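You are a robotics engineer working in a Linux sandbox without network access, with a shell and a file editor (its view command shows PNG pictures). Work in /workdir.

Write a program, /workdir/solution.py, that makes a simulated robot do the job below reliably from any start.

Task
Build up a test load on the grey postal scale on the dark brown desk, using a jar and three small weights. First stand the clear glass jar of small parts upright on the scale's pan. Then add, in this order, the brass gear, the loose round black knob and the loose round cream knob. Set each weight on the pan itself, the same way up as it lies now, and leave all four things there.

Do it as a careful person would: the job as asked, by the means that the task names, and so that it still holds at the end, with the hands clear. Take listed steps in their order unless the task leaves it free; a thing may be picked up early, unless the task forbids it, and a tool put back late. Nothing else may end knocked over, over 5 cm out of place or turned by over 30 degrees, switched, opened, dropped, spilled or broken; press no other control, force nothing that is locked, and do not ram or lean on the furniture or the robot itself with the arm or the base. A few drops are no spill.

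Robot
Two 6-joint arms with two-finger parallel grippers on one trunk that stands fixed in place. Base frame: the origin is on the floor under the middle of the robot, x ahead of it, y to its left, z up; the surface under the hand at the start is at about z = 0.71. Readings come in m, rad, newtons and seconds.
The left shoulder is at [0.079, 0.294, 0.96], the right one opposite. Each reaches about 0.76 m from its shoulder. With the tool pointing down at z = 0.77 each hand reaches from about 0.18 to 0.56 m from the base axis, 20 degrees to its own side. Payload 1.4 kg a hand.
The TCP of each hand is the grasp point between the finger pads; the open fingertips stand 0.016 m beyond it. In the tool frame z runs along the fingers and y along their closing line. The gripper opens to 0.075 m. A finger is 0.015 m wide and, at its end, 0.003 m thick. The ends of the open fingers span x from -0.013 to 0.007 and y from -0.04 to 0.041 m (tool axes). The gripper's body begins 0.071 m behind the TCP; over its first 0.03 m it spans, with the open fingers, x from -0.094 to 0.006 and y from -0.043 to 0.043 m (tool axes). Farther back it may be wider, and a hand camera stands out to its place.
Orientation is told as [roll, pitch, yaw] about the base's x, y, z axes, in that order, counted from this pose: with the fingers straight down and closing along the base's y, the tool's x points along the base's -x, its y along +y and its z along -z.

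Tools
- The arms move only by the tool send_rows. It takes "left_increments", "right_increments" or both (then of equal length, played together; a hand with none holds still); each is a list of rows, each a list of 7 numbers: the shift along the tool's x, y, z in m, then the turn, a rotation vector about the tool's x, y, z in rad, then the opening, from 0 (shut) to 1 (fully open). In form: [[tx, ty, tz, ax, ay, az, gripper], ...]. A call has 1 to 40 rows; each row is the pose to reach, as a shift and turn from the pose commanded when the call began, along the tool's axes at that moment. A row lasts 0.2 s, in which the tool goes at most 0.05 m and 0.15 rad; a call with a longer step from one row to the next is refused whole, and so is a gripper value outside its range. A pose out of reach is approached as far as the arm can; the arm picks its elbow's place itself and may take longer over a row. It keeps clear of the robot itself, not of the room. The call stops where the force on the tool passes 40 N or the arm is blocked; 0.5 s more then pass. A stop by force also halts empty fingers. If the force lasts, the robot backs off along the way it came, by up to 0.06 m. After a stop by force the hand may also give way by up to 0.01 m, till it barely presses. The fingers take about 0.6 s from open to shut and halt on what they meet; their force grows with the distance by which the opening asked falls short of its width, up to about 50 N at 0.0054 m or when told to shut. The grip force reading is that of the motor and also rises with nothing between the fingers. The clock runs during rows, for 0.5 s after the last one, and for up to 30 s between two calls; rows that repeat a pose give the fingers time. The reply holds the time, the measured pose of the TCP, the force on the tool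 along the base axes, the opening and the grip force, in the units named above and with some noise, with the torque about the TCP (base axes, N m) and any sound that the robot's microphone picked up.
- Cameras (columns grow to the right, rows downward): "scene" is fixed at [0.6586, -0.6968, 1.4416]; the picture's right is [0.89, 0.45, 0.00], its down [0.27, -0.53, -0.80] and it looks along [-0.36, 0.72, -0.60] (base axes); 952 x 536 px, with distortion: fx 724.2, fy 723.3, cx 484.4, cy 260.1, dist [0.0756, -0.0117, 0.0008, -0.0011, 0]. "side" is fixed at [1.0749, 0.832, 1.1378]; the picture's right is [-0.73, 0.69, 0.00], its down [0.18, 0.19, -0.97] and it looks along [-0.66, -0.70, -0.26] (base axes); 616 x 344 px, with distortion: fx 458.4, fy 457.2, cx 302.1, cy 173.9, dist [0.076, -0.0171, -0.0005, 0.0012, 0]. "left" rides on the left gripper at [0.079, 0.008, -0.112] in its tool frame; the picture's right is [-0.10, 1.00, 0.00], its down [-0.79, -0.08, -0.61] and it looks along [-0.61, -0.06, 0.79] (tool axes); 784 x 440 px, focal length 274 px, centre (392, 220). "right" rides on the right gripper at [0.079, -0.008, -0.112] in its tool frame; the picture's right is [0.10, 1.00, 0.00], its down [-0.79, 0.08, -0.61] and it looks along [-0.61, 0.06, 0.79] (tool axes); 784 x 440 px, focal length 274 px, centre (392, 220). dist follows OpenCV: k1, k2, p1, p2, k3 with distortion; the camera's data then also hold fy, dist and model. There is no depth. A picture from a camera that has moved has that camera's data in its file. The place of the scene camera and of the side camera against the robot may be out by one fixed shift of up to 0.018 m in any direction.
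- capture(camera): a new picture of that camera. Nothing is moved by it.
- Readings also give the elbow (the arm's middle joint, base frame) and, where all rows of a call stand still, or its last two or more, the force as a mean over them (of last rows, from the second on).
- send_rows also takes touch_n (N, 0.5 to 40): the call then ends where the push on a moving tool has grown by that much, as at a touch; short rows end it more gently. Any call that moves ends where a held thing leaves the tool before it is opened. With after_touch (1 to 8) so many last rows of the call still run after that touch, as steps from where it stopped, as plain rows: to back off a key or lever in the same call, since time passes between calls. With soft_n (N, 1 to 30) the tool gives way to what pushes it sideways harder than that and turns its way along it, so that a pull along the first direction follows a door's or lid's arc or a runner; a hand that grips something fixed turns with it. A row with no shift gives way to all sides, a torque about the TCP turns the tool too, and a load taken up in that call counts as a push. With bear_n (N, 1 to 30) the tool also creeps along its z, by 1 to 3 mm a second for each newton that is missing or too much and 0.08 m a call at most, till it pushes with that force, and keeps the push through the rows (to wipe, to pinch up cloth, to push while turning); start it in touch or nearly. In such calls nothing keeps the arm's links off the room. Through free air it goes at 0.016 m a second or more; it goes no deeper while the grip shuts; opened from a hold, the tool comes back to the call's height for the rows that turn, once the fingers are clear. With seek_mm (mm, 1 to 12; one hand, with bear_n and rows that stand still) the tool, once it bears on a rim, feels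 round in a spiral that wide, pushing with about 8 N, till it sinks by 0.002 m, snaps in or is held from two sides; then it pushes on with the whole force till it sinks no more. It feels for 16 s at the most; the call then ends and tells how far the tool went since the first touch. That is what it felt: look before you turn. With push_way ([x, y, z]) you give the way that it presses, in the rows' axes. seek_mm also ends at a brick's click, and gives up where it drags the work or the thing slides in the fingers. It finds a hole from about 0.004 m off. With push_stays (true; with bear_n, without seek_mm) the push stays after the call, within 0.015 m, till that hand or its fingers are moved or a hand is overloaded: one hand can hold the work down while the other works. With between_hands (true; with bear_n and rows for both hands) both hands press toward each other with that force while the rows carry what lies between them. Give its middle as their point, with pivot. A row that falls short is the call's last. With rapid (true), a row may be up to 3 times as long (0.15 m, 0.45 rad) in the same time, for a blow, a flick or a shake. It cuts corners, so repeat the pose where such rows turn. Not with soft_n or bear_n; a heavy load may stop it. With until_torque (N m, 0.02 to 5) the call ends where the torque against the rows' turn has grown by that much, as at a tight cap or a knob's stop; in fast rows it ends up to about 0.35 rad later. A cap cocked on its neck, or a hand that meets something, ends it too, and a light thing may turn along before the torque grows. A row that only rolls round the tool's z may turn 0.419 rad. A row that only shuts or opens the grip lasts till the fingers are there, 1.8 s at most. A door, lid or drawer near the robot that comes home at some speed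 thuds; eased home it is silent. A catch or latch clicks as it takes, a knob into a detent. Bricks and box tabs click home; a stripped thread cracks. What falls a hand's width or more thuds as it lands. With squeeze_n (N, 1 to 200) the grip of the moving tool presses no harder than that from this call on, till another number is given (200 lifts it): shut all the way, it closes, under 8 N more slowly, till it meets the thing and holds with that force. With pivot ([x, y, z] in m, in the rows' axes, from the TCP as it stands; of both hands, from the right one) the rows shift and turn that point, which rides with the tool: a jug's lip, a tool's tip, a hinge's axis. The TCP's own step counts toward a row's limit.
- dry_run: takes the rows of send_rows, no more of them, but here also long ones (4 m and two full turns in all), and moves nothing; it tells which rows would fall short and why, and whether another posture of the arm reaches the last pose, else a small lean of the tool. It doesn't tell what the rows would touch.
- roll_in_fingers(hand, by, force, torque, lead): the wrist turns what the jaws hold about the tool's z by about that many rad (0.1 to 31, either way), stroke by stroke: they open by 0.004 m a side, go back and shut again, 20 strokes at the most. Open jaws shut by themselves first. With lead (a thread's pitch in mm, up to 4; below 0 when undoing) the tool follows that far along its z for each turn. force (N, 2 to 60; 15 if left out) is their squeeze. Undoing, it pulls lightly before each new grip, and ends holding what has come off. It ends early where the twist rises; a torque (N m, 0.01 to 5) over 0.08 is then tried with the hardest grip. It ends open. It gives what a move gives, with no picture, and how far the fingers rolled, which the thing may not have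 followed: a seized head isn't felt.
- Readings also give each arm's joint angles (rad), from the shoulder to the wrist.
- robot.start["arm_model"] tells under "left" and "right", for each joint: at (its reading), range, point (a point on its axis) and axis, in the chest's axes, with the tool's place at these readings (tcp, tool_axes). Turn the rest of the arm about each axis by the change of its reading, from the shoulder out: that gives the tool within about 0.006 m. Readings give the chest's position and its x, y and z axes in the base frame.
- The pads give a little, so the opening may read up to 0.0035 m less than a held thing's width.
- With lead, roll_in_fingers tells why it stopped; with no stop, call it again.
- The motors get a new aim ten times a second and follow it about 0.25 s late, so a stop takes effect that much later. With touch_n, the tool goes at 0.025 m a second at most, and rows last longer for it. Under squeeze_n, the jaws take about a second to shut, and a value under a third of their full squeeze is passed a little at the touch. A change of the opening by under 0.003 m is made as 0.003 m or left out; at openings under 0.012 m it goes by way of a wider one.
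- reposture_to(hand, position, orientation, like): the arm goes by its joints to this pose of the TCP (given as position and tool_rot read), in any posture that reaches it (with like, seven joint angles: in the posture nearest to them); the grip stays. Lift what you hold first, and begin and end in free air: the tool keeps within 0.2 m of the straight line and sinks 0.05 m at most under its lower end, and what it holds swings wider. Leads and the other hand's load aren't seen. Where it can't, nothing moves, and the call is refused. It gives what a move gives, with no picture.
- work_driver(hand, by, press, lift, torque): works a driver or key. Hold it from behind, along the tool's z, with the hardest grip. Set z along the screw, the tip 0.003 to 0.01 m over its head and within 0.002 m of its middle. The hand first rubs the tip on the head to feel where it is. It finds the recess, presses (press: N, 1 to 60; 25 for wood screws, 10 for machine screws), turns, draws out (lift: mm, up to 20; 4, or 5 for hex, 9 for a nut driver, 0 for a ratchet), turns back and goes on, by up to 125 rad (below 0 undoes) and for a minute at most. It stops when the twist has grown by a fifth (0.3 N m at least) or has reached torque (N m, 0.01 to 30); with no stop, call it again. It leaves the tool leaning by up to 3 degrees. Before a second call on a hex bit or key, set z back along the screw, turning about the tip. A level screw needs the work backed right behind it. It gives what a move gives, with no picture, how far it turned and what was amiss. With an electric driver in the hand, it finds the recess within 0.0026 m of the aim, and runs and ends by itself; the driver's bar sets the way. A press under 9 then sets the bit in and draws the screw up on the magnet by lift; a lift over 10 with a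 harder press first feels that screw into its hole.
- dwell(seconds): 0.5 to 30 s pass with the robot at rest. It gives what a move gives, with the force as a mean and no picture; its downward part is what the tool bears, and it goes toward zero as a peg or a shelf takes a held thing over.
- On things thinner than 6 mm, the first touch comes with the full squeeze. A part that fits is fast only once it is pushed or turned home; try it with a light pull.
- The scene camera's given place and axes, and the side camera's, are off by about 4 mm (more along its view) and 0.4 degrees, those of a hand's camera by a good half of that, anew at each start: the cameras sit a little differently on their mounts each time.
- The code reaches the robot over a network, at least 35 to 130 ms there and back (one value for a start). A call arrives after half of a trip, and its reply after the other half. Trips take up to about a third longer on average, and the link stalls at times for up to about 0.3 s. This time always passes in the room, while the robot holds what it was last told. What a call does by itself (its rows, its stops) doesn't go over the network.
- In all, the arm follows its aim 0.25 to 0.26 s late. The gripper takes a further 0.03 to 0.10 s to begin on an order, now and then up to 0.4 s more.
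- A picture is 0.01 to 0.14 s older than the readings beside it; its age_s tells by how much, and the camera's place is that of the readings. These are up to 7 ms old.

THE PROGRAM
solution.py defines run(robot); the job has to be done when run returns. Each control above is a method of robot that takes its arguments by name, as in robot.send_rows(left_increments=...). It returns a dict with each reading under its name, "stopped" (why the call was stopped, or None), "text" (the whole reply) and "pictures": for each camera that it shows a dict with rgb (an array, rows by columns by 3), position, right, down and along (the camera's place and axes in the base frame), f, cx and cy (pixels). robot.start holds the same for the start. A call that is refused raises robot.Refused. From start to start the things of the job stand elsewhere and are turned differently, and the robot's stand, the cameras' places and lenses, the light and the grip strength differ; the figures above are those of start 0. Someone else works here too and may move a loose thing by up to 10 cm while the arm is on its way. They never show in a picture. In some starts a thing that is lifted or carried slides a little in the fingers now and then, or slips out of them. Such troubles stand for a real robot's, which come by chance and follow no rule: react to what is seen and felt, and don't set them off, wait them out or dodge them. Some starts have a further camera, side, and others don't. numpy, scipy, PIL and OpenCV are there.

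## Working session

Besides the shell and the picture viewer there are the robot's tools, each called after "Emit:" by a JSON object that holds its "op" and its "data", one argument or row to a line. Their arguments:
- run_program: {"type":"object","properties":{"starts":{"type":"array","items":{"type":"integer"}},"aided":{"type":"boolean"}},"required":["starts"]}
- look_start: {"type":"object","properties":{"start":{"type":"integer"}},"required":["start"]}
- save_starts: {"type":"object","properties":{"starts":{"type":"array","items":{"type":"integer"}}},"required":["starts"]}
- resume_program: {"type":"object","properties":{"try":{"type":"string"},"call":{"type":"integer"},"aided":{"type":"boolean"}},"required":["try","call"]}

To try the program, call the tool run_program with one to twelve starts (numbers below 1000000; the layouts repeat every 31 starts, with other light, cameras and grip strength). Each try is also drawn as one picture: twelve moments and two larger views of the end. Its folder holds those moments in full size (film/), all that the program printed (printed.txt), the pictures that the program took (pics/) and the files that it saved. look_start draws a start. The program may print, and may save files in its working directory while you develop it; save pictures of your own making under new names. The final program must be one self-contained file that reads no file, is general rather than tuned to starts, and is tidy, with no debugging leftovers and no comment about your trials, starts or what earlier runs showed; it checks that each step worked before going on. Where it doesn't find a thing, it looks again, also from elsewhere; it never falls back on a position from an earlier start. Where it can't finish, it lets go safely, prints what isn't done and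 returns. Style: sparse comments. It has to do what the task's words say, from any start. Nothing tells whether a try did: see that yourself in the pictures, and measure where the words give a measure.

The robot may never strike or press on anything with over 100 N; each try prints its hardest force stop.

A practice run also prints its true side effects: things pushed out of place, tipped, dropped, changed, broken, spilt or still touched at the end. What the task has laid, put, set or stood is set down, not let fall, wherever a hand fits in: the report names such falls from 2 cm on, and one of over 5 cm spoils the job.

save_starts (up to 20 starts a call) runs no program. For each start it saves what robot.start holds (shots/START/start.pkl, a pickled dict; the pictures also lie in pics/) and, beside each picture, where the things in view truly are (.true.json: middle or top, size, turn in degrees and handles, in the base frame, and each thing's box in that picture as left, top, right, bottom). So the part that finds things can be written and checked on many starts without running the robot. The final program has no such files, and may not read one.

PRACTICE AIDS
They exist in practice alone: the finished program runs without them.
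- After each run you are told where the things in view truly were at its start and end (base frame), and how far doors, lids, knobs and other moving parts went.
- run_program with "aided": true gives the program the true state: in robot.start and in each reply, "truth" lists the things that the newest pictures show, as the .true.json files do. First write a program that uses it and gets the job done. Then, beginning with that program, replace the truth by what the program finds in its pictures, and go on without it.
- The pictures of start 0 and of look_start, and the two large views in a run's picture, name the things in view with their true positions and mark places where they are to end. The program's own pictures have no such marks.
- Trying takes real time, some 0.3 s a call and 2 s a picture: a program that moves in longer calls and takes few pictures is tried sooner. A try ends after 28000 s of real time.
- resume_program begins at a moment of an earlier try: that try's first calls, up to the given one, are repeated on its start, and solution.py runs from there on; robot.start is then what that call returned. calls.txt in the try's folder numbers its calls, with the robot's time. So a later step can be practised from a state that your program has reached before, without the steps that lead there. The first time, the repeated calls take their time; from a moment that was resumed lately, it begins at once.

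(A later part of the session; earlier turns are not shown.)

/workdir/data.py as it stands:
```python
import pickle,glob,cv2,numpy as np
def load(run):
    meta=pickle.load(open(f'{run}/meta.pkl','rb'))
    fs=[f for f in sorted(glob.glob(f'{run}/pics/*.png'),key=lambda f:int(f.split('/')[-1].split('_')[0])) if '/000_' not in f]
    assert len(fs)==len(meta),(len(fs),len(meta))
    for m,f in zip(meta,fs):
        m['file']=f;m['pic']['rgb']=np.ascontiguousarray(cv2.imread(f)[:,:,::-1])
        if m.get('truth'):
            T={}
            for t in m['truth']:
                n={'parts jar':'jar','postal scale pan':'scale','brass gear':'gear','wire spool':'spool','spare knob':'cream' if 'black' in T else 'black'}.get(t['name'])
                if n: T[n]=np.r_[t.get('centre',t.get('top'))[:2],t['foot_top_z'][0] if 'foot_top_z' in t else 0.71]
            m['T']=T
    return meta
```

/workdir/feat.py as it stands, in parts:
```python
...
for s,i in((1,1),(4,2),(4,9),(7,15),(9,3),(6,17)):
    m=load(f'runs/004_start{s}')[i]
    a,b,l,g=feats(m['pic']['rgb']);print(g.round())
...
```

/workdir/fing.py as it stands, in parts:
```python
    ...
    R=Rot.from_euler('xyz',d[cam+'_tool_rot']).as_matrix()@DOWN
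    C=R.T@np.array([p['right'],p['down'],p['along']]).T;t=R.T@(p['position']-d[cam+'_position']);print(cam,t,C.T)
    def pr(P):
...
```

View /workdir/v/a.jpg

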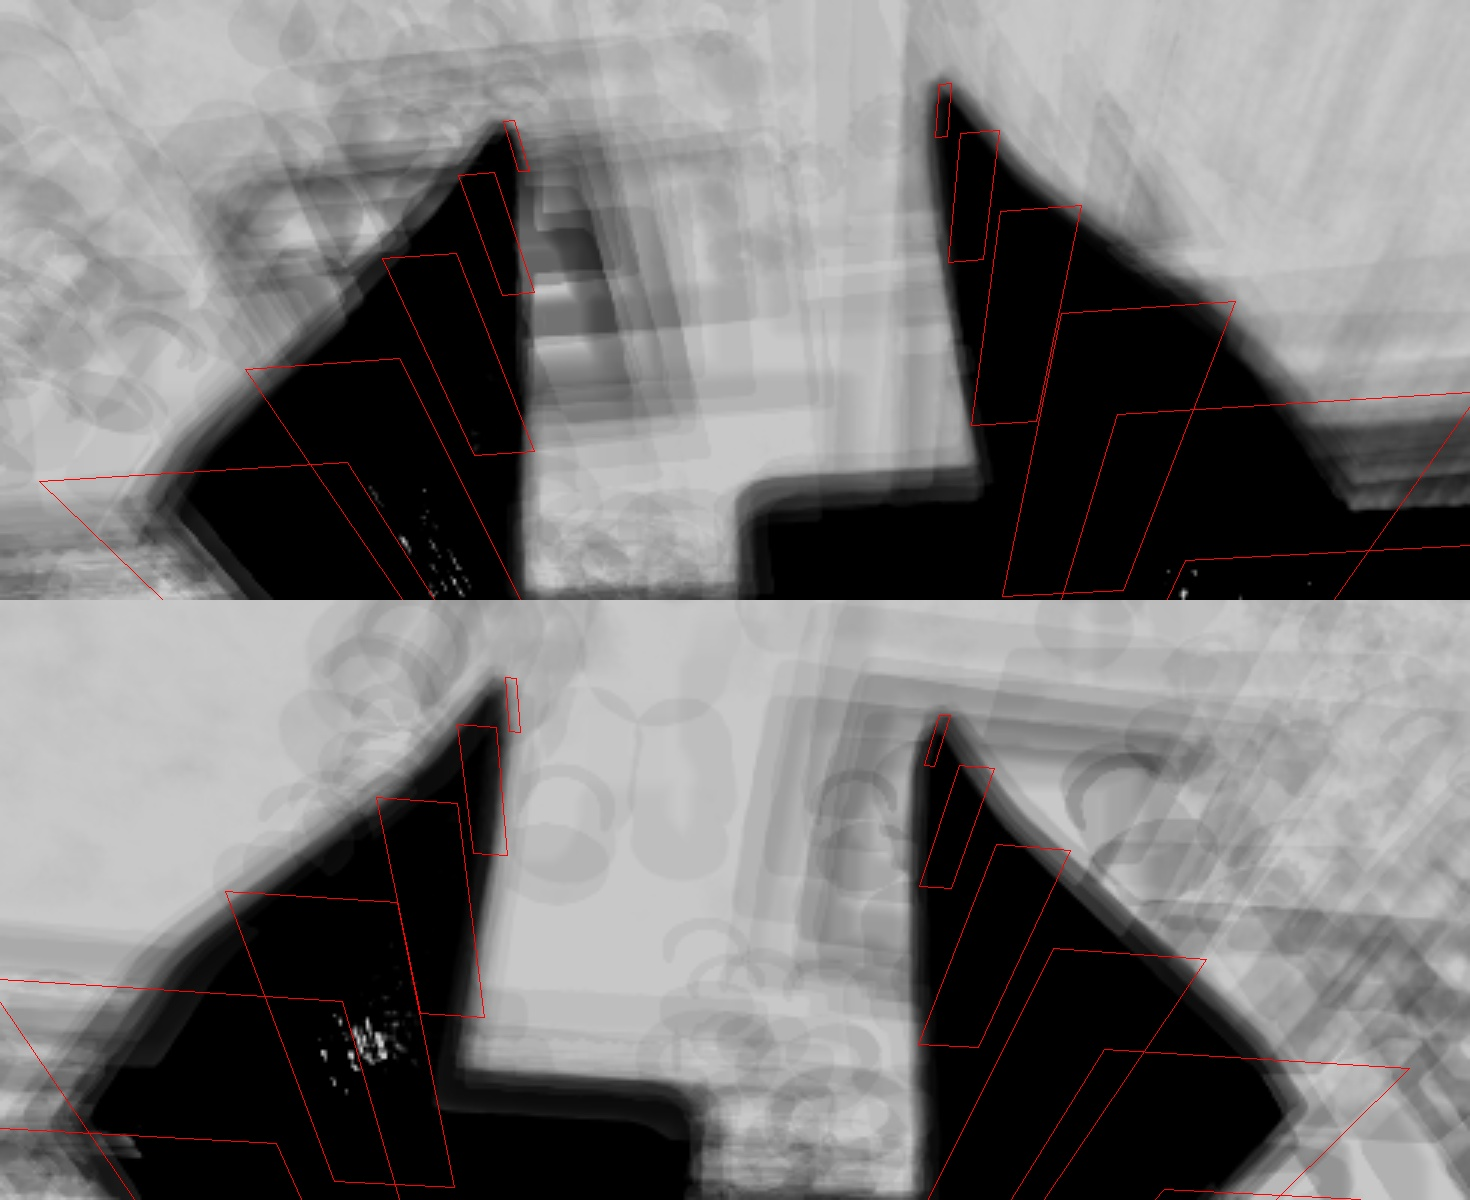

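```bash
cd /workdir; mkdir -p src; cat > src/a_geom.py <<'E'
"""Load the postal scale: the jar first, then the gear, the black knob and the cream knob."""
import itertools

import cv2
import numpy as np
from scipy import ndimage
from scipy.spatial.transform import Rotation

DESK = 0.71
PAN_HALF = np.array([0.085, 0.075])
PAN_HEIGHT = 0.041
UP = np.array([0.0, 0.0, 1.0])
FINGERS_DOWN = np.diag([-1.0, 1.0, -1.0])
FULL_OPEN = 0.075
ORDER = ("jar", "gear", "black knob", "cream knob")


# ---------------------------------------------------------------- shapes

def turn(vector):
    return cv2.Rodrigues(np.asarray(vector, float))[0]


def turn_of(matrix):
    return Rotation.from_matrix(matrix).as_rotvec()


def ramp(value, low, high):
    return np.clip((value - low) / (high - low), 0.0, 1.0)


def drum(*rings, count=24):
    """Points of a convex body of revolution, from (radius, height) pairs."""
    a = np.linspace(0, 2 * np.pi, count, endpoint=False)
    return np.vstack([np.c_[r * np.cos(a), r * np.sin(a), np.full(count, z)] for r, z in rings])


def frame(half_x, y0, y1, z, count=8):
    """Points along the sides of a level rectangle."""
    corners = np.array([[-half_x, y0, z], [half_x, y0, z], [half_x, y1, z], [-half_x, y1, z]])
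    return np.vstack([np.linspace(corners[i - 1], corners[i], count, endpoint=False) for i in range(4)])


# Convex parts of each thing, from the middle of its foot (the scale: from under the pan's middle).
KNOB = [drum((0.017, 0.0), (0.017, 0.003), (0.0145, 0.006)), drum((0.0145, 0.006), (0.0135, 0.022))]
PARTS = {
    "scale": [np.vstack([frame(0.089, -0.1235, 0.0795, 0.003), frame(0.089, -0.1235, 0.0795, 0.018),
                         frame(0.087, -0.105, 0.078, 0.032)]),
              np.vstack([frame(0.085, -0.075, 0.075, 0.038), frame(0.085, -0.075, 0.075, PAN_HEIGHT)])],
    "jar": [drum((0.025, 0.003), (0.025, 0.05)), drum((0.024, 0.084), (0.024, 0.1))],
    "gear": [drum((0.0205, 0.0), (0.0205, 0.006)), drum((0.005, 0.006), (0.005, 0.018))],
    "black knob": KNOB,
    "cream knob": KNOB,
    "spool": [drum((0.026, 0.0), (0.026, 0.002)), drum((0.02, 0.002), (0.02, 0.048)),
              drum((0.026, 0.048), (0.026, 0.05))],
}
RADIUS = {"jar": 0.028, "gear": 0.022, "black knob": 0.017, "cream knob": 0.017, "spool": 0.026}
HEIGHT = {"jar": 0.1, "gear": 0.018, "black knob": 0.022, "cream knob": 0.022, "spool": 0.05}

# Cuts across a finger, from its tip back: tool z, front x, inner and outer face beyond the half opening.
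FINGER_CUTS = ((0.016, -0.004, 0.0, 0.002), (0.0, -0.019, 0.0005, 0.0055), (-0.02, -0.039, 0.0015, 0.0115),
               (-0.04, -0.06, 0.003, 0.0215), (-0.057, -0.094, 0.003, 0.029), (-0.071, -0.094, 0.003, 0.042))


def finger(side, opening, cuts=FINGER_CUTS):
    rims = [np.array([[x, side * (opening / 2 + y), z] for x, y in
                      ((0.007, inner), (0.007, outer), (front, outer), (front, inner))])
            for z, front, inner, outer in cuts]
    return [np.vstack(pair) for pair in zip(rims, rims[1:])]


def gripper_parts(opening):
    body = np.array(list(itertools.product((-0.094, 0.007), (-0.052, 0.052), (-0.058, -0.1))))
    return finger(-1, opening) + finger(1, opening) + [body]

E
cat > src/b_view.py <<'E'

# ---------------------------------------------------------------- pictures

class View:
    """One picture of a hand camera, with colour maps that are balanced on the grey gripper."""

    def __init__(self, side, picture, position, rotation, opening):
        self.side, self.position, self.rotation, self.opening = side, position, rotation, opening
        self.focal, self.centre = picture["f"], np.array([picture["cx"], picture["cy"]]) - 0.5
        self.mount_axes = rotation.T @ np.array([picture[k] for k in ("right", "down", "along")]).T
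        self.mount = rotation.T @ (picture["position"] - position)
        rgb = cv2.GaussianBlur(np.asarray(picture["rgb"], np.float32), (0, 0), 0.7)
        rows, columns = self.shape = rgb.shape[:2]
        grey = rgb[int(0.83 * rows):, int(0.38 * columns):int(0.61 * columns)].mean((0, 1))
        clipped = ramp(rgb.min(2), 235, 250)
        rgb *= grey.mean() / grey
        log = np.log(rgb + 4)
        red, yellow = log[..., 0] - log[..., 1], log[..., 1] - log[..., 2]
        light = np.log(rgb.mean(2) + 4)
        self.rgb = rgb
        self.colour = np.dstack([red * (1 - clipped), yellow * (1 - clipped), light])
        brass = ramp(yellow - red, 0.08, 0.25) * ramp(red, 0.42, 0.34) * ramp(yellow, 0.25, 0.35)
        wire = ramp(red - yellow, 0.35, 0.6) * ramp(red, 0.55, 0.75)
        wood = ramp(red, 0.13, 0.27) * ramp(rgb[..., 0] - rgb[..., 1], 4, 10) * (1 - brass) * (1 - wire)
        self.maps = np.dstack([wood, brass, wire, light]).astype(np.float32)
        self.hidden = np.zeros(self.shape, np.uint8)

    def pixels(self, points):
        """Pixels of points given in the camera's axes."""
        return points[..., :2] / np.maximum(points[..., 2:], 1e-3) * self.focal + self.centre

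    def read(self, image, pixels):
        flat = np.clip(pixels.reshape(-1, 2), -10, 1e4).astype(np.float32)
        chunks = [cv2.remap(image, flat[None, i:i + 30000], None, cv2.INTER_LINEAR,
                            borderMode=cv2.BORDER_REPLICATE)[0] for i in range(0, len(flat), 30000)]
        return np.concatenate(chunks).reshape(pixels.shape[:-1] + image.shape[2:])

    def shows(self, pixels):
        inside = ((pixels > 1) & (pixels < np.array(self.shape[::-1]) - 2)).all(-1)
        return inside & (self.read(self.hidden, pixels) == 0)

    def hulls(self, parts):
        """For each convex part in the camera's axes: the indices and pixels of its outline."""
        found = []
        for part in parts:
            index = np.flatnonzero(part[:, 2] > 0.015)
            if len(index) > 2:
                index = index[cv2.convexHull(self.pixels(part[index]).astype(np.float32),
                                             returnPoints=False).ravel()]
            found.append((index, self.pixels(part[index])))
        return found

    def mask(self, parts, grow=0):
        mask = np.zeros(self.shape, np.uint8)
        for _, hull in self.hulls(parts):
            if len(hull) > 2:
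                cv2.fillConvexPoly(mask, np.round(hull * 8).astype(np.int32), 255, shift=3)
        return cv2.dilate(mask, np.ones((2 * grow + 1,) * 2, np.uint8))

    def outline(self, parts, seen_parts, top_part_stands_out=False):
        """Points on the outline of a shape, in its own axes, and their outward normals in the picture."""
        hulls = self.hulls(seen_parts)
        points, normals = [np.zeros((0, 3))], [np.zeros((0, 2))]
        for k, (index, hull) in enumerate(hulls):
            if len(index) < 3:
                continue
            after = np.roll(index, -1)
            lengths = np.linalg.norm(parts[k][after] - parts[k][index], axis=1)
            sides = np.roll(hull, -1, 0) - hull
            count = int(np.clip(np.linalg.norm(sides, axis=1).sum() / 2.5, 12, 150))
            at = np.interp((np.arange(count) + 0.5) / count * lengths.sum(),
                           np.r_[0, np.cumsum(lengths)], np.arange(len(index) + 1))
            i, share = at.astype(int), (at % 1)[:, None]
            normal = sides[i, ::-1] * [1, -1] / (np.linalg.norm(sides[i], axis=1, keepdims=True) + 1e-9)
            pixel = self.pixels(seen_parts[k][index[i]] * (1 - share) + seen_parts[k][after[i]] * share)
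            keep = self.shows(pixel)
            for j, (_, other) in enumerate(hulls):
                if j != k and len(other) > 2 and not (top_part_stands_out and k == len(parts) - 1):
                    edge, to = np.roll(other, -1, 0) - other, (pixel + normal)[:, None] - other
                    keep &= (edge[:, 0] * to[..., 1] - edge[:, 1] * to[..., 0]).min(1) < 0
            points.append((parts[k][index[i]] * (1 - share) + parts[k][after[i]] * share)[keep])
            normals.append(normal[keep])
        return np.vstack(points), np.vstack(normals)

    @staticmethod
    def bins(colour):
        index = ramp(colour, np.array([-0.2, -0.2, 2.0]), np.array([0.9, 1.3, 5.7])) * 27.99
        return tuple(np.moveaxis(index.astype(int), -1, 0))

    def palette(self, seen_parts):
        """For each colour, how likely it belongs to the shape rather than to its surroundings."""
        inner, free = self.mask(seen_parts) > 0, self.hidden == 0
        counts = []
        for region in (inner & free, (self.mask(seen_parts, 9) > 0) & ~inner & free):
            count = np.zeros((28, 28, 28))
            np.add.at(count, self.bins(self.colour[region]), 1.0 / max(region.sum(), 1))
            counts.append(ndimage.gaussian_filter(count, (0.8, 1.0, 1.2)) + 1e-6)
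        return counts[0] / (counts[0] + counts[1])

    def edges(self, pixels, normals, palette, reach):
        """The best edge along each normal: its pixel, and how clear it is (0 to 1)."""
        steps = np.arange(-2 * reach - 6, 2 * reach + 7) / 2
        line = pixels[:, None] + steps[:, None] * normals[:, None]
        rgb, own = self.read(self.rgb, line), palette[self.bins(self.read(self.colour, line))]
        slope = rgb[:, 7:-5] - rgb[:, 5:-7]
        slope = np.hypot(slope.mean(2), 2.5 * slope.std(2)) / (rgb.mean((1, 2))[:, None] + 20)
        window = ndimage.uniform_filter1d(own, 5, axis=1)
        change = np.maximum(window[:, 2:-10] - window[:, 10:-2], 0)
        clear = np.sqrt(slope / 0.12) * (0.1 + change) * self.shows(line[:, 6:-6])
        rank = ndimage.gaussian_filter1d(clear, 1.0, axis=1) * np.exp(-0.5 * (steps[6:-6] / reach) ** 2)
        best, row = np.clip(rank.argmax(1), 1, rank.shape[1] - 2), np.arange(len(pixels))
        before, peak, after = rank[row, best - 1], rank[row, best], rank[row, best + 1]
        fine = np.clip((after - before) / np.maximum(2 * peak - before - after, 1e-6), -1, 1) / 4
        return pixels + (steps[6:-6][best] + fine)[:, None] * normals, ramp(clear[row, best], 0.04, 0.4)

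E
cat > t_mount.py <<'E'
exec(open('src/a_geom.py').read()+open('src/b_view.py').read())
import pickle
from data import load
np.set_printoptions(precision=1,suppress=True,linewidth=200)
def fitm(v):
    parts=finger(-1,v.opening,FINGER_CUTS[:4])+finger(1,v.opening,FINGER_CUTS[:4]);m=np.zeros(3)
    cam=lambda P,m:(P-v.mount-m)@v.mount_axes
    for reach in(10,6,3,3):
        sp=[cam(p,m) for p in parts];X,N=v.outline(parts,sp);U,w=v.edges(v.pixels(cam(X,m)),N,v.palette(sp),reach)
        f=lambda m:((v.pixels(cam(X,m))-U)*N).sum(1)
        for i in range(4):
            r=f(m);J=np.array([(f(m+1e-5*e)-r)/1e-5 for e in np.eye(3)]).T;W=w/(1+(r/(reach/3))**2)*8/len(r)
            m=m-np.linalg.solve(J.T@(J*W[:,None])+np.eye(3)/.003**2,J.T@(W*r)+m/.003**2)
    return m,np.mean(w*(abs(f(m))<1.2))
for s in range(10):
    M=load(f'runs/004_start{s}')
    for side in('left','right'):
        R=[]
        for m in M:
            if m['side']==side:
                v=View(side,m['pic'],m['p'],m['R'],m['w']);d,q=fitm(v);R.append(np.r_[d*1000,q*10,m['w']*1000])
        R=np.array(R);print(s,side,'given',v.mount*1000,'corr',np.median(R,0)[:4],'sd',R.std(0)[:3],'true',v.mount*1000+np.median(R,0)[:3])
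print(R)
E
python3 t_mount.py
```

```text
0 left given [  79.5    7.4 -109.9] corr [-1.4  0.3 -0.4  5.8] sd [0.3 0.2 0.3] true [  78.1    7.7 -110.4]
0 right given [  79.9   -8.2 -111.1] corr [-1.9  3.1  2.2  5.4] sd [1.3 0.2 0.5] true [  77.9   -5.1 -108.9]
1 left given [  79.5    7.7 -109.9] corr [ 2.6 -2.1 -0.7  5.9] sd [0.3 0.2 0.6] true [  82.2    5.6 -110.5]
1 right given [  79.4   -8.1 -111.3] corr [1.5 1.8 0.2 5.3] sd [0.4 0.2 0.6] true [  80.9   -6.3 -111.1]
2 left given [  79.6    8.5 -110.2] corr [0.  2.5 1.1 5.6] sd [0.1 0.3 0. ] true [  79.6   11.  -109.1]
2 right given [  79.5   -8.  -111.4] corr [ 1.5 -0.6  0.1  5.7] sd [0.3 0.2 0.9] true [  81.    -8.5 -111.4]
3 left given [  79.7    7.6 -110. ] corr [ 0.4 -0.  -0.1  6. ] sd [0.4 0.1 0.7] true [  80.2    7.6 -110. ]
3 right given [  79.4   -7.5 -111.3] corr [2.9 2.3 3.  5.9] sd [0.6 0.5 1.4] true [  82.3   -5.2 -108.3]
4 left given [  79.7    7.7 -110.2] corr [3.4 0.8 2.2 5.8] sd [0.6 0.2 0.6] true [  83.1    8.4 -107.9]
4 right given [  79.6   -7.7 -111.5] corr [ 2.5  0.8 -1.1  5.6] sd [0.4 0.2 0.9] true [  82.2   -6.9 -112.6]
5 left given [  80.     8.3 -109.7] corr [ 3.   0.5 -2.1  5.9] sd [0.7 0.3 0.5] true [  83.     8.8 -111.9]
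5 right given [  79.4   -8.1 -111.1] corr [2.1 3.6 1.9 4.8] sd [0.6 0.2 1. ] true [  81.5   -4.5 -109.2]
6 left given [  79.9    8.1 -109.8] corr [0.7 0.5 2.  5.9] sd [0.6 0.  1.1] true [  80.7    8.6 -107.8]
6 right given [  79.3   -8.  -111. ] corr [-1.3  1.9  0.8  5.7] sd [0.6 0.3 0.8] true [  78.    -6.  -110.2]
7 left given [  79.8    7.6 -110. ] corr [ 2.6 -0.8  0.9  6.1] sd [0. 0. 0.] true [  82.4    6.8 -109.1]
7 right given [  79.6   -7.9 -111.4] corr [ 2.7  2.3 -0.2  5.3] sd [0.3 0.3 0.6] true [  82.3   -5.6 -111.6]
8 left given [  79.5    8.1 -110.1] corr [ 0.  -1.3  1.4  4.5] sd [0.7 0.2 1.4] true [  79.5    6.8 -108.7]
8 right given [  79.3   -7.8 -111.3] corr [-2.   0.6  1.1  5.3] sd [0.7 0.3 0.8] true [  77.3   -7.2 -110.1]
9 left given [  79.7    7.7 -110. ] corr [3.5 1.2 0.1 5.8] sd [0.3 0.2 0.4] true [  83.2    8.9 -109.9]
9 right given [  79.5   -8.1 -111.3] corr [ 4.1 -2.5 -0.9  4.9] sd [0.8 0.2 1.2] true [  83.6  -10.5 -112.2]
[[ 3.  -2.5  1.7  5.3  4.5]
 [ 2.7 -2.5  1.8  5.3  4.5]
 [ 4.4 -2.1 -1.7  4.6 75. ]
 [ 3.9 -2.5 -2.2  5.  75. ]
 [ 4.1 -2.5 -2.2  5.  75. ]
 [ 6.3 -2.1 -0.1  5.1 40. ]
 [ 4.  -2.5 -1.8  5.1 40. ]
 [ 4.5 -2.5 -1.5  4.7 40. ]
 [ 4.8 -2.4 -0.7  5.  40. ]
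 [ 4.  -2.1 -0.8  4.9 40. ]
 [ 4.1 -2.4 -0.5  4.8 40. ]
 [ 4.6 -2.4 -0.9  4.8 47. ]
 [ 4.6 -2.5 -1.1  4.8 47. ]
 [ 4.  -2.1 -1.   4.8 47. ]]
```

```bash
cd /workdir; sed -i 's/((0.007, inner), (0.007, outer)/((0.006, inner), (0.006, outer)/; s/product((-0.094, 0.007)/product((-0.094, 0.006)/' src/a_geom.py
sed -i 's/np.dstack(\[wood, brass, wire, light\])/np.dstack([wood, brass, wire, light, (red + yellow) * (1 - clipped)])/' src/b_view.py
cat > src/c_world.py <<'E'

# ---------------------------------------------------------------- where things are

def probes(name):
    """Points within a thing and just outside its outline, with x pointing away from the camera."""
    if name == "scale":
        return (np.vstack([frame(0.07, -0.11, 0.06, 0.025, 3), frame(0.04, -0.04, 0.03, PAN_HEIGHT, 3)]),
                frame(0.112, -0.147, 0.102, 0.015, 6))
    inner = []
    for part in PARTS[name]:
        inner.append(part[::3] * 0.7 + part.mean(0) * 0.3)
    low, high = PARTS[name][0][:, 0].max() + 0.005, PARTS[name][-1][:, 0].max() + 0.005
    height = HEIGHT[name]
    if name == "gear":
        high, height = low, 0.006
    a = np.linspace(-np.pi / 2, np.pi / 2, 9)
    return np.vstack(inner), np.vstack([np.c_[-low * np.cos(a), low * np.sin(a), np.full(9, -0.002)],
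                                        np.c_[high * np.cos(a), high * np.sin(a), np.full(9, height + 0.003)],
                                        [[0, -low, height / 2], [0, low, height / 2]]])


def likeness(name, inner, inner_shown, outer, outer_shown, on_pan):
    """How well the colours within and around each trial place suit the thing (0 to 1)."""
    def mean(values, shown):
        return (values * shown).sum(1) / np.maximum(shown.sum(1), 1)

    wood, brass, wire, light, tint = (mean(inner[..., k], inner_shown) for k in range(5))
    lighter = light[:, None] - outer[..., 3]
    apart = outer[..., 0]
    if name == "gear":
        score = ramp(brass - mean(outer[..., 1], outer_shown), 0.0, 0.7)
    elif name == "spool":
        score = ramp(wire, 0.0, 0.15) * (mean(apart, outer_shown) - wood)
    else:
        if name != "scale":
            contrast = {"black knob": ramp(-lighter, 0.15, 0.6), "jar": ramp(abs(lighter), 0.0, 0.3),
                        "cream knob": ramp(np.maximum(lighter, 0) + 2 * (tint[:, None] - outer[..., 4]), 0.05, 0.3)}
            apart = np.maximum(apart, contrast[name] * on_pan[:, None])
        score = mean(apart, outer_shown) - wood - brass - 3 * wire
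        if name == "black knob":
            score *= ramp(mean(lighter, outer_shown), 0.3, 0.05)
        elif name == "cream knob":
            score *= ramp(mean(lighter, outer_shown) + 0.8 * on_pan, 0.2, 0.45)
        elif name == "jar":
            body, lid = (mean(*half) for half in zip(np.hsplit(inner[..., 3], 2), np.hsplit(inner_shown, 2)))
            score *= ramp(body - lid, 0.0, 0.5)
    shown = np.minimum(inner_shown.mean(1), outer_shown.mean(1))
    return score * ramp(shown, 0.3, 0.7)


class World:
    """A Kalman filter over the things' places and over the errors of each arm's readings.

    An arm's states are the turn and shift of its tool and the shift of its camera on the tool;
    a thing's states are its position and yaw.
    """

    def __init__(self):
        self.slot, size = {}, 0
        for name in ("left", "right", *PARTS):
            count = 4 if name in PARTS else 9
            self.slot[name], size = np.arange(size, size + count), size + count
        self.state, self.spread = np.zeros(size), np.eye(size)
        for side in ("left", "right"):
            self.spread[self.slot[side], self.slot[side]] = np.repeat([0.05, 0.008, 0.0025], 3) ** 2
        self.sightings = dict.fromkeys(PARTS, 0)
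        self.last_view = {}

    def position(self, name):
        return self.state[self.slot[name][:3]].copy()

    def pan_axes(self):
        return turn(UP * self.state[self.slot["scale"][3]])

    def from_pan(self, local):
        return self.position("scale") + self.pan_axes() @ np.r_[local[:2], PAN_HEIGHT]

    def pan_margin(self, points):
        """How far points lie within the pan's edges."""
        return (PAN_HALF - abs((points - self.position("scale")) @ self.pan_axes())[..., :2]).min(-1)

    def support(self, points):
        return DESK + PAN_HEIGHT * ((self.pan_margin(points) > 0) & (self.sightings["scale"] > 0))

    def true_pose(self, side, position, rotation, state=None):
        errors = (self.state if state is None else state)[self.slot[side]]
        return position + errors[3:6], rotation @ turn(errors[:3])

    def read_pose(self, side, position, rotation):
        errors = self.state[self.slot[side]]
        return position - errors[3:6], rotation @ turn(-errors[:3])

    def in_camera(self, view, name, points, state=None):
        """Points of a thing, of the tool ("tool") or of the room (None) in the camera's axes."""
        state = self.state if state is None else state
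        if name in PARTS:
            pose = state[self.slot[name]]
            points = points @ turn(UP * pose[3]).T + pose[:3]
        if name != "tool":
            position, rotation = self.true_pose(view.side, view.position, view.rotation, state)
            points = (points - position) @ rotation
        return (points - view.mount - state[self.slot[view.side][6:]]) @ view.mount_axes

    def jacobian(self, function, view, name, state):
        value = function(state)
        slopes = np.zeros((len(value), len(state)))
        for i in np.r_[self.slot[view.side], self.slot.get(name, [])].astype(int):
            nudged = state.copy()
            nudged[i] += 1e-5
            slopes[:, i] = (function(nudged) - value) / 1e-5
        return value, slopes

    def unknown(self, name, pose):
        """The filter's belief with a thing's place forgotten, apart from what it stands on."""
        state, spread, slot = self.state.copy(), self.spread.copy(), self.slot[name]
        state[slot] = pose
        spread[slot], spread[:, slot] = 0, 0
        spread[slot, slot] = np.array([0.05, 0.05, 0.0005, 0.3]) ** 2
        return state, spread

    def solve(self, view, name, match, belief, state, tolerance):
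        """Join a belief with matched outline points. Also gives the misfit at each point, in pixels."""
        points, normals, pixels, clear = match
        mean, spread = belief
        information = np.linalg.inv(spread)

        def misfit(trial):
            return ((view.pixels(self.in_camera(view, name, points, trial)) - pixels) * normals).sum(1)

        depth = self.in_camera(view, name, points, state)[:, 2]
        variance = (0.7 ** 2 + (0.0003 * view.focal / np.maximum(depth, 0.01)) ** 2) * max(len(points) / 6, 1)
        for _ in range(4):
            error, slopes = self.jacobian(misfit, view, name, state)
            weight = clear / (1 + (error / tolerance) ** 2) ** 2 / variance
            total = information + slopes.T @ (slopes * weight[:, None])
            state = state - np.linalg.solve(total, slopes.T @ (weight * error) + information @ (state - mean))
        return state, np.linalg.inv(total), misfit(state)

    def fit(self, view, name, parts, belief, reaches):
        """Pull a shape's outline onto the picture's edges. Gives the quality, new belief and match."""
        state = belief[0]
        for reach in reaches:
            seen = [self.in_camera(view, name, part, state) for part in parts]
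            points, normals = view.outline(parts, seen, name in ("scale", "jar"))
            if len(points) < 10:
                return 0.0, belief, None
            pixels = view.pixels(self.in_camera(view, name, points, state))
            match = (points, normals, *view.edges(pixels, normals, view.palette(seen), reach))
            state, spread, error = self.solve(view, name, match, belief, state, 1.0 + 0.6 * reach)
        slack = 1.0 + 0.0007 * view.focal / self.in_camera(view, name, points, state)[:, 2].clip(0.01)
        return np.mean(match[3] * np.exp(-0.5 * (error / slack) ** 2)), (state, spread), match

    def sweep(self, view, name, low, high):
        """The best few standing places of a thing within a rectangle, by colour: (score, pose)."""
        step = {"scale": 0.012, "jar": 0.005, "spool": 0.006}.get(name, 0.003)
        grid = np.stack(np.meshgrid(np.arange(low[0], high[0], step), np.arange(low[1], high[1], step), DESK),
                        -1).reshape(-1, 3)
        if name != "scale":
            grid[:, 2] = self.support(grid)
        inner, outer = probes(name)
        middle = view.pixels(self.in_camera(view, None, grid + UP * PARTS[name][-1][:, 2].mean()))
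        places = grid[view.shows(middle) & (view.read(cv2.erode(view.maps[..., 0], np.ones((9, 9))), middle) < 0.3)]
        if not len(places):
            return []
        if name == "scale":
            yaws = np.tile(np.arange(36) * np.pi / 18, len(places))
            places = np.repeat(places, 36, 0)
        else:
            away = places - view.position - view.rotation @ view.mount
            yaws = np.arctan2(away[:, 1], away[:, 0])
        samples = []
        for points in (inner, outer):
            turned = (points[:, 0] + 1j * points[:, 1]) * np.exp(1j * yaws)[:, None]
            points = np.dstack([turned.real, turned.imag, np.broadcast_to(points[:, 2], turned.shape)])
            pixels = view.pixels(self.in_camera(view, None, points + places[:, None]))
            samples += [view.read(view.maps, pixels), view.shows(pixels)]
        scores, best = likeness(name, *samples, places[:, 2] > DESK + 0.01), []
        while len(best) < 3 and scores.max() > 0.3:
            i = scores.argmax()
            near = np.linalg.norm(places - places[i], axis=1) < 6 * step
            middle = places[near & (scores > scores[i] - 0.03)].mean(0)
            best.append((scores[i], np.r_[middle, yaws[i]]))
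            scores[near] = 0
        return best

    def search(self, view, name, low, high):
        """The best fit of a thing within a rectangle: (merit, belief, match)."""
        best = (0.0, None, None)
        for score, pose in self.sweep(view, name, low, high):
            if score < best[0]:
                break
            size = RADIUS.get(name, 0.07) * view.focal / self.in_camera(view, None, pose[:3])[2]
            reaches = [int(np.clip(size * share, 2, 25)) for share in (0.35, 0.2, 0.12, 0.08)]
            for quarter in range(4 if name == "scale" else 1):
                trial = pose + [0, 0, 0, quarter * np.pi / 2]
                trial[:3] += (turn(UP * trial[3]) - turn(UP * pose[3])) @ [0, 0.022, 0]
                quality, belief, match = self.fit(view, name, PARTS[name], self.unknown(name, trial), reaches)
                self.note(name, score, quality, belief)
                if quality * score > best[0]:
                    best = (quality * score, belief, match)
        return best

    def note(self, *a):
        pass

    def begin(self, view):
        """Allow for the arm's new posture, find the camera's seat by the fingers and mask them."""
        last, slot = self.last_view.get(view.side, view), self.slot[view.side][:6]
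        self.last_view[view.side] = view
        way = (np.linalg.norm(view.position - last.position)
               + 0.2 * np.linalg.norm(turn_of(view.rotation.T @ last.rotation)))
        self.spread[slot, slot] += np.repeat([0.002 + 0.035 * way, 0.0005 + 0.012 * way], 3) ** 2
        tips = [part for side in (-1, 1) for part in finger(side, view.opening, FINGER_CUTS[:4])]
        quality, belief, _ = self.fit(view, "tool", tips, (self.state, self.spread), (10, 6, 3))
        if quality > 0.4:
            self.state, self.spread = belief
        view.hidden = view.mask([self.in_camera(view, "tool", part) for part in gripper_parts(view.opening)], 3)

    def accept(self, view, name, belief, match):
        """Take a fit in: as one more sighting where it agrees with the last, else as a new place."""
        if self.sightings[name]:
            start, yaw = belief[0].copy(), self.slot[name][3]
            if name == "scale":
                start[yaw] = self.state[yaw] + np.angle(np.exp(1j * (start[yaw] - self.state[yaw])))
            else:
                self.state[yaw] = start[yaw]
            state, spread, _ = self.solve(view, name, match, (self.state, self.spread), start, 4.0)
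            change = state - self.state
            shift = np.linalg.norm(np.subtract(*(view.pixels(self.in_camera(view, name, match[0], s))
                                                 for s in (state, start))), axis=1).mean()
            self.chi = change @ np.linalg.solve(self.spread, change), shift
            if self.chi[0] < 25 and shift < 4:
                self.state, self.spread = state, spread
                self.sightings[name] += 1
                return
        self.state, self.spread = belief
        self.sightings[name] = 1

E
cat > t_det.py <<'E'
exec(''.join(open(f'src/{f}.py').read() for f in('a_geom','b_view','c_world')))
import pickle,sys,time
from data import load
np.set_printoptions(precision=2,suppress=True,linewidth=200)
rec=[]
for run in sys.argv[2:]:
    M=load(run);W=World()
    for i,m in enumerate(M):
        t=time.time();v=View(m['side'],m['pic'],m['p'],m['R'],m['w']);W.begin(v)
        for n in PARTS:
            if n not in m['T']:continue
            notes=[];W.note=lambda n,s,q,b:notes.append((s,q,b[0][W.slot[n]]))
            merit,b,match=W.search(v,n,(0.15,-0.75),(0.75,0.4))
            if b is None:continue
            pose=b[0][W.slot[n]];e=np.linalg.norm(pose[:2]-m['T'][n][:2]);good=e<(0.1 if i<4 else 0.05) and (n!='scale' or np.cos(pose[3])>.95)
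            W.chi=(0,0)
            if good and merit>0.35: W.accept(v,n,b,match)
            rec.append(dict(run=run,i=i,n=n,merit=merit,good=good,notes=notes,e=e,chi=W.chi,match=match,state=W.state.copy(),slot=W.slot,bstate=b[0],T=m['T'][n],err=W.position(n)-m['T'][n],side=m['side'],tag=m['tag'],sight=W.sightings[n]))
    print(run,'%.1fs/pic'%(time.time()-t),{n:(W.position(n)-m['T'][n]).round(3)[:2].tolist() for n in PARTS if n in m['T']})
pickle.dump(rec,open(sys.argv[1],'wb'))
E
sed -i "s/'cream' if 'black' in T else 'black'/'cream knob' if 'black knob' in T else 'black knob'/" data.py
export OMP_NUM_THREADS=1 OPENBLAS_NUM_THREADS=1; python3 t_det.py rec1.pkl runs/004_start[0-4] & python3 t_det.py rec2.pkl runs/004_start[5-9]; wait
cat > t_stat.py <<'E'
import pickle,numpy as np
np.set_printoptions(precision=2,suppress=True,linewidth=200)
R=pickle.load(open('rec1.pkl','rb'))+pickle.load(open('rec2.pkl','rb'))
for n in('scale','jar','gear','black knob','cream knob','spool'):
    g=[r['merit'] for r in R if r['n']==n and r['good']];b=sorted([(round(r['merit'],2),r['run'][-1],r['i']) for r in R if r['n']==n and not r['good']])[::-1]
    tg=sorted([(round(r['merit'],2),r['run'][-1],r['i']) for r in R if r['n']==n and r['tag']==n.split()[0].replace('scale','pan')])
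    f=lambda L:' '.join('%.2f(%s,%d)'%x for x in L)
    print(n,'good',len(g),np.percentile(g,[1,5,25,50,75]),'bad',len(b),f(b[:6]),'\n   target',len(tg),f(tg[:5]),'chi',np.percentile([r['chi'][0] for r in R if r['n']==n and r['chi'][0]],[50,75,90,97]))
E
python3 t_stat.py
```

```text
runs/004_start5 0.9s/pic {'scale': [0.001, -0.007], 'jar': [-0.006, -0.001], 'gear': [-0.003, -0.01], 'black knob': [0.002, -0.005], 'cream knob': [-0.001, -0.004], 'spool': [-0.007, -0.008]}
runs/004_start6 0.6s/pic {'scale': [0.006, -0.009], 'jar': [-0.001, -0.006], 'gear': [-0.0, -0.011], 'black knob': [0.0, -0.009], 'cream knob': [0.001, -0.008], 'spool': [0.0, -0.007]}
runs/004_start7 0.9s/pic {'scale': [0.005, -0.005], 'jar': [-0.014, 0.006], 'gear': [0.005, -0.006], 'black knob': [0.004, -0.005], 'cream knob': [0.003, -0.004], 'spool': [-0.006, 0.007]}
runs/004_start8 0.8s/pic {'scale': [0.018, -0.016], 'jar': [0.005, -0.009], 'gear': [0.009, -0.013], 'black knob': [0.009, -0.007], 'cream knob': [0.007, -0.012], 'spool': [-0.245, -0.334]}
runs/004_start9 0.7s/pic {'scale': [0.004, -0.009], 'jar': [-0.004, -0.002], 'gear': [0.001, -0.007], 'black knob': [0.001, -0.005], 'cream knob': [-0.0, -0.006], 'spool': [-0.006, -0.009]}
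runs/004_start0 0.4s/pic {'scale': [-0.014, -0.013], 'jar': [-0.018, -0.008], 'gear': [-0.009, -0.01], 'black knob': [-0.005, -0.01], 'cream knob': [-0.014, -0.006], 'spool': [-0.022, -0.013]}
runs/004_start1 0.8s/pic {'scale': [-0.005, 0.015], 'jar': [0.014, 0.007], 'gear': [-0.025, 0.008], 'black knob': [-0.009, 0.001], 'cream knob': [0.0, 0.004], 'spool': [0.016, 0.018]}
runs/004_start2 0.7s/pic {'scale': [-0.003, 0.028], 'jar': [0.004, 0.023], 'gear': [-0.006, 0.019], 'black knob': [0.0, 0.018], 'cream knob': [0.001, 0.019], 'spool': [0.012, 0.027]}
runs/004_start3 1.0s/pic {'scale': [-0.006, 0.001], 'jar': [-0.006, 0.004], 'gear': [-0.001, -0.002], 'black knob': [-0.0, 0.0], 'cream knob': [-0.002, 0.0], 'spool': [-0.008, 0.005]}
runs/004_start4 1.0s/pic {'scale': [0.007, -0.014], 'jar': [-0.0, -0.004], 'gear': [0.006, -0.005], 'black knob': [0.005, -0.005], 'cream knob': [0.002, -0.005], 'spool': [-0.001, -0.007]}
scale good 65 [0.24 0.31 0.4  0.49 0.55] bad 124 0.74(2,7) 0.73(8,7) 0.67(0,1) 0.66(2,8) 0.66(1,7) 0.65(7,1) 
   target 30 0.19(8,9) 0.32(3,9) 0.33(0,9) 0.35(1,9) 0.35(6,9) chi [ 6.95 18.   32.91 50.84]
jar good 92 [0.3  0.45 0.65 0.78 0.84] bad 86 0.57(7,2) 0.44(2,18) 0.44(2,10) 0.40(3,18) 0.37(3,12) 0.34(1,14) 
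   target 30 0.26(0,4) 0.27(0,5) 0.50(3,5) 0.56(3,4) 0.59(9,4) chi [  2.66   9.41  45.16 107.78]
gear good 129 [0.35 0.57 0.9  0.94 0.96] bad 42 0.59(5,0) 0.58(6,16) 0.55(5,9) 0.53(7,9) 0.53(5,8) 0.53(3,6) 
   target 30 0.73(2,12) 0.89(6,12) 0.90(8,11) 0.90(8,12) 0.91(1,11) chi [ 2.31  7.91 21.79 69.07]
black knob good 109 [0.43 0.7  0.82 0.88 0.93] bad 81 0.88(4,15) 0.86(0,12) 0.76(8,12) 0.71(0,11) 0.70(5,10) 0.68(4,10) 
   target 30 0.68(8,15) 0.69(6,15) 0.79(0,15) 0.80(4,14) 0.81(3,14) chi [ 1.45  4.15 43.75 68.62]
cream knob good 110 [0.7  0.82 0.93 0.96 0.98] bad 80 0.57(3,4) 0.51(3,5) 0.45(6,5) 0.44(0,12) 0.39(6,10) 0.36(6,4) 
   target 30 0.90(1,18) 0.91(1,17) 0.91(6,18) 0.96(2,16) 0.96(2,17) chi [ 1.14  5.65 44.62 85.  ]
spool good 78 [0.14 0.39 0.7  0.85 0.91] bad 18 0.92(4,6) 0.90(4,5) 0.89(7,6) 0.84(8,16) 0.76(3,6) 0.73(2,7) 
   target 0  chi [ 2.25  8.13 46.1  92.37]
```

```bash
cd /workdir; cat > t_show.py <<'E'
exec(''.join(open(f'src/{f}.py').read() for f in('a_geom','b_view','c_world')))
import pickle,sys
from data import load
R=pickle.load(open('rec1.pkl','rb'))+pickle.load(open('rec2.pkl','rb'))
ims=[];W=World()
for a in sys.argv[1:]:
    n,s,i=a.split(',');r=[r for r in R if r['n'].startswith(n) and r['run'].endswith('start'+s) and r['i']==int(i)][0]
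    m=load(r['run'])[r['i']];v=View(m['side'],m['pic'],m['p'],m['R'],m['w'])
    U=v.pixels(W.in_camera(v,r['n'],r['match'][0],r['bstate']))
    c=(U.min(0)+U.max(0))/2;w=max(np.ptp(U,axis=0)*[1,1.5])*1.15+30;k=480/w
    A=np.array([[k,0,240-k*c[0]],[0,k,160-k*c[1]]]);im=cv2.warpAffine(m['pic']['rgb'][:,:,::-1].copy(),A,(480,320),flags=cv2.INTER_CUBIC)
    im=(255*(im/255.)**0.7).astype(np.uint8)
    for u,e,q in zip(U,r['match'][2],r['match'][3]):
        cv2.circle(im,tuple((A@np.r_[u,1]).round().astype(int)),1,(0,255,0),-1);cv2.circle(im,tuple((A@np.r_[e,1]).round().astype(int)),1,(255-int(255*q),0,int(255*q)),-1)
    cv2.putText(im,'%s %.2f e%.3f y%.0f'%(a,r['merit'],r['e'],np.degrees(r['bstate'][W.slot[r['n']][3]])),(3,15),0,0.5,(0,255,255),1);ims.append(im)
while len(ims)%4:ims.append(ims[0]*0)
cv2.imwrite('v/a.jpg',np.vstack([np.hstack(ims[i:i+4]) for i in range(0,len(ims),4)]),[cv2.IMWRITE_JPEG_QUALITY,92])
E
python3 t_show.py sc,2,7 sc,0,1 sc,7,1 sc,2,14 sc,1,5 sc,2,6 sc,6,11 sc,1,9 ja,7,2 ja,0,4 ja,2,6 ja,9,4 ge,5,0 ge,5,9 ge,1,12 bl,4,15 bl,0,12 bl,5,10 cr,3,4 cr,1,18
```

```text
(no output)
```

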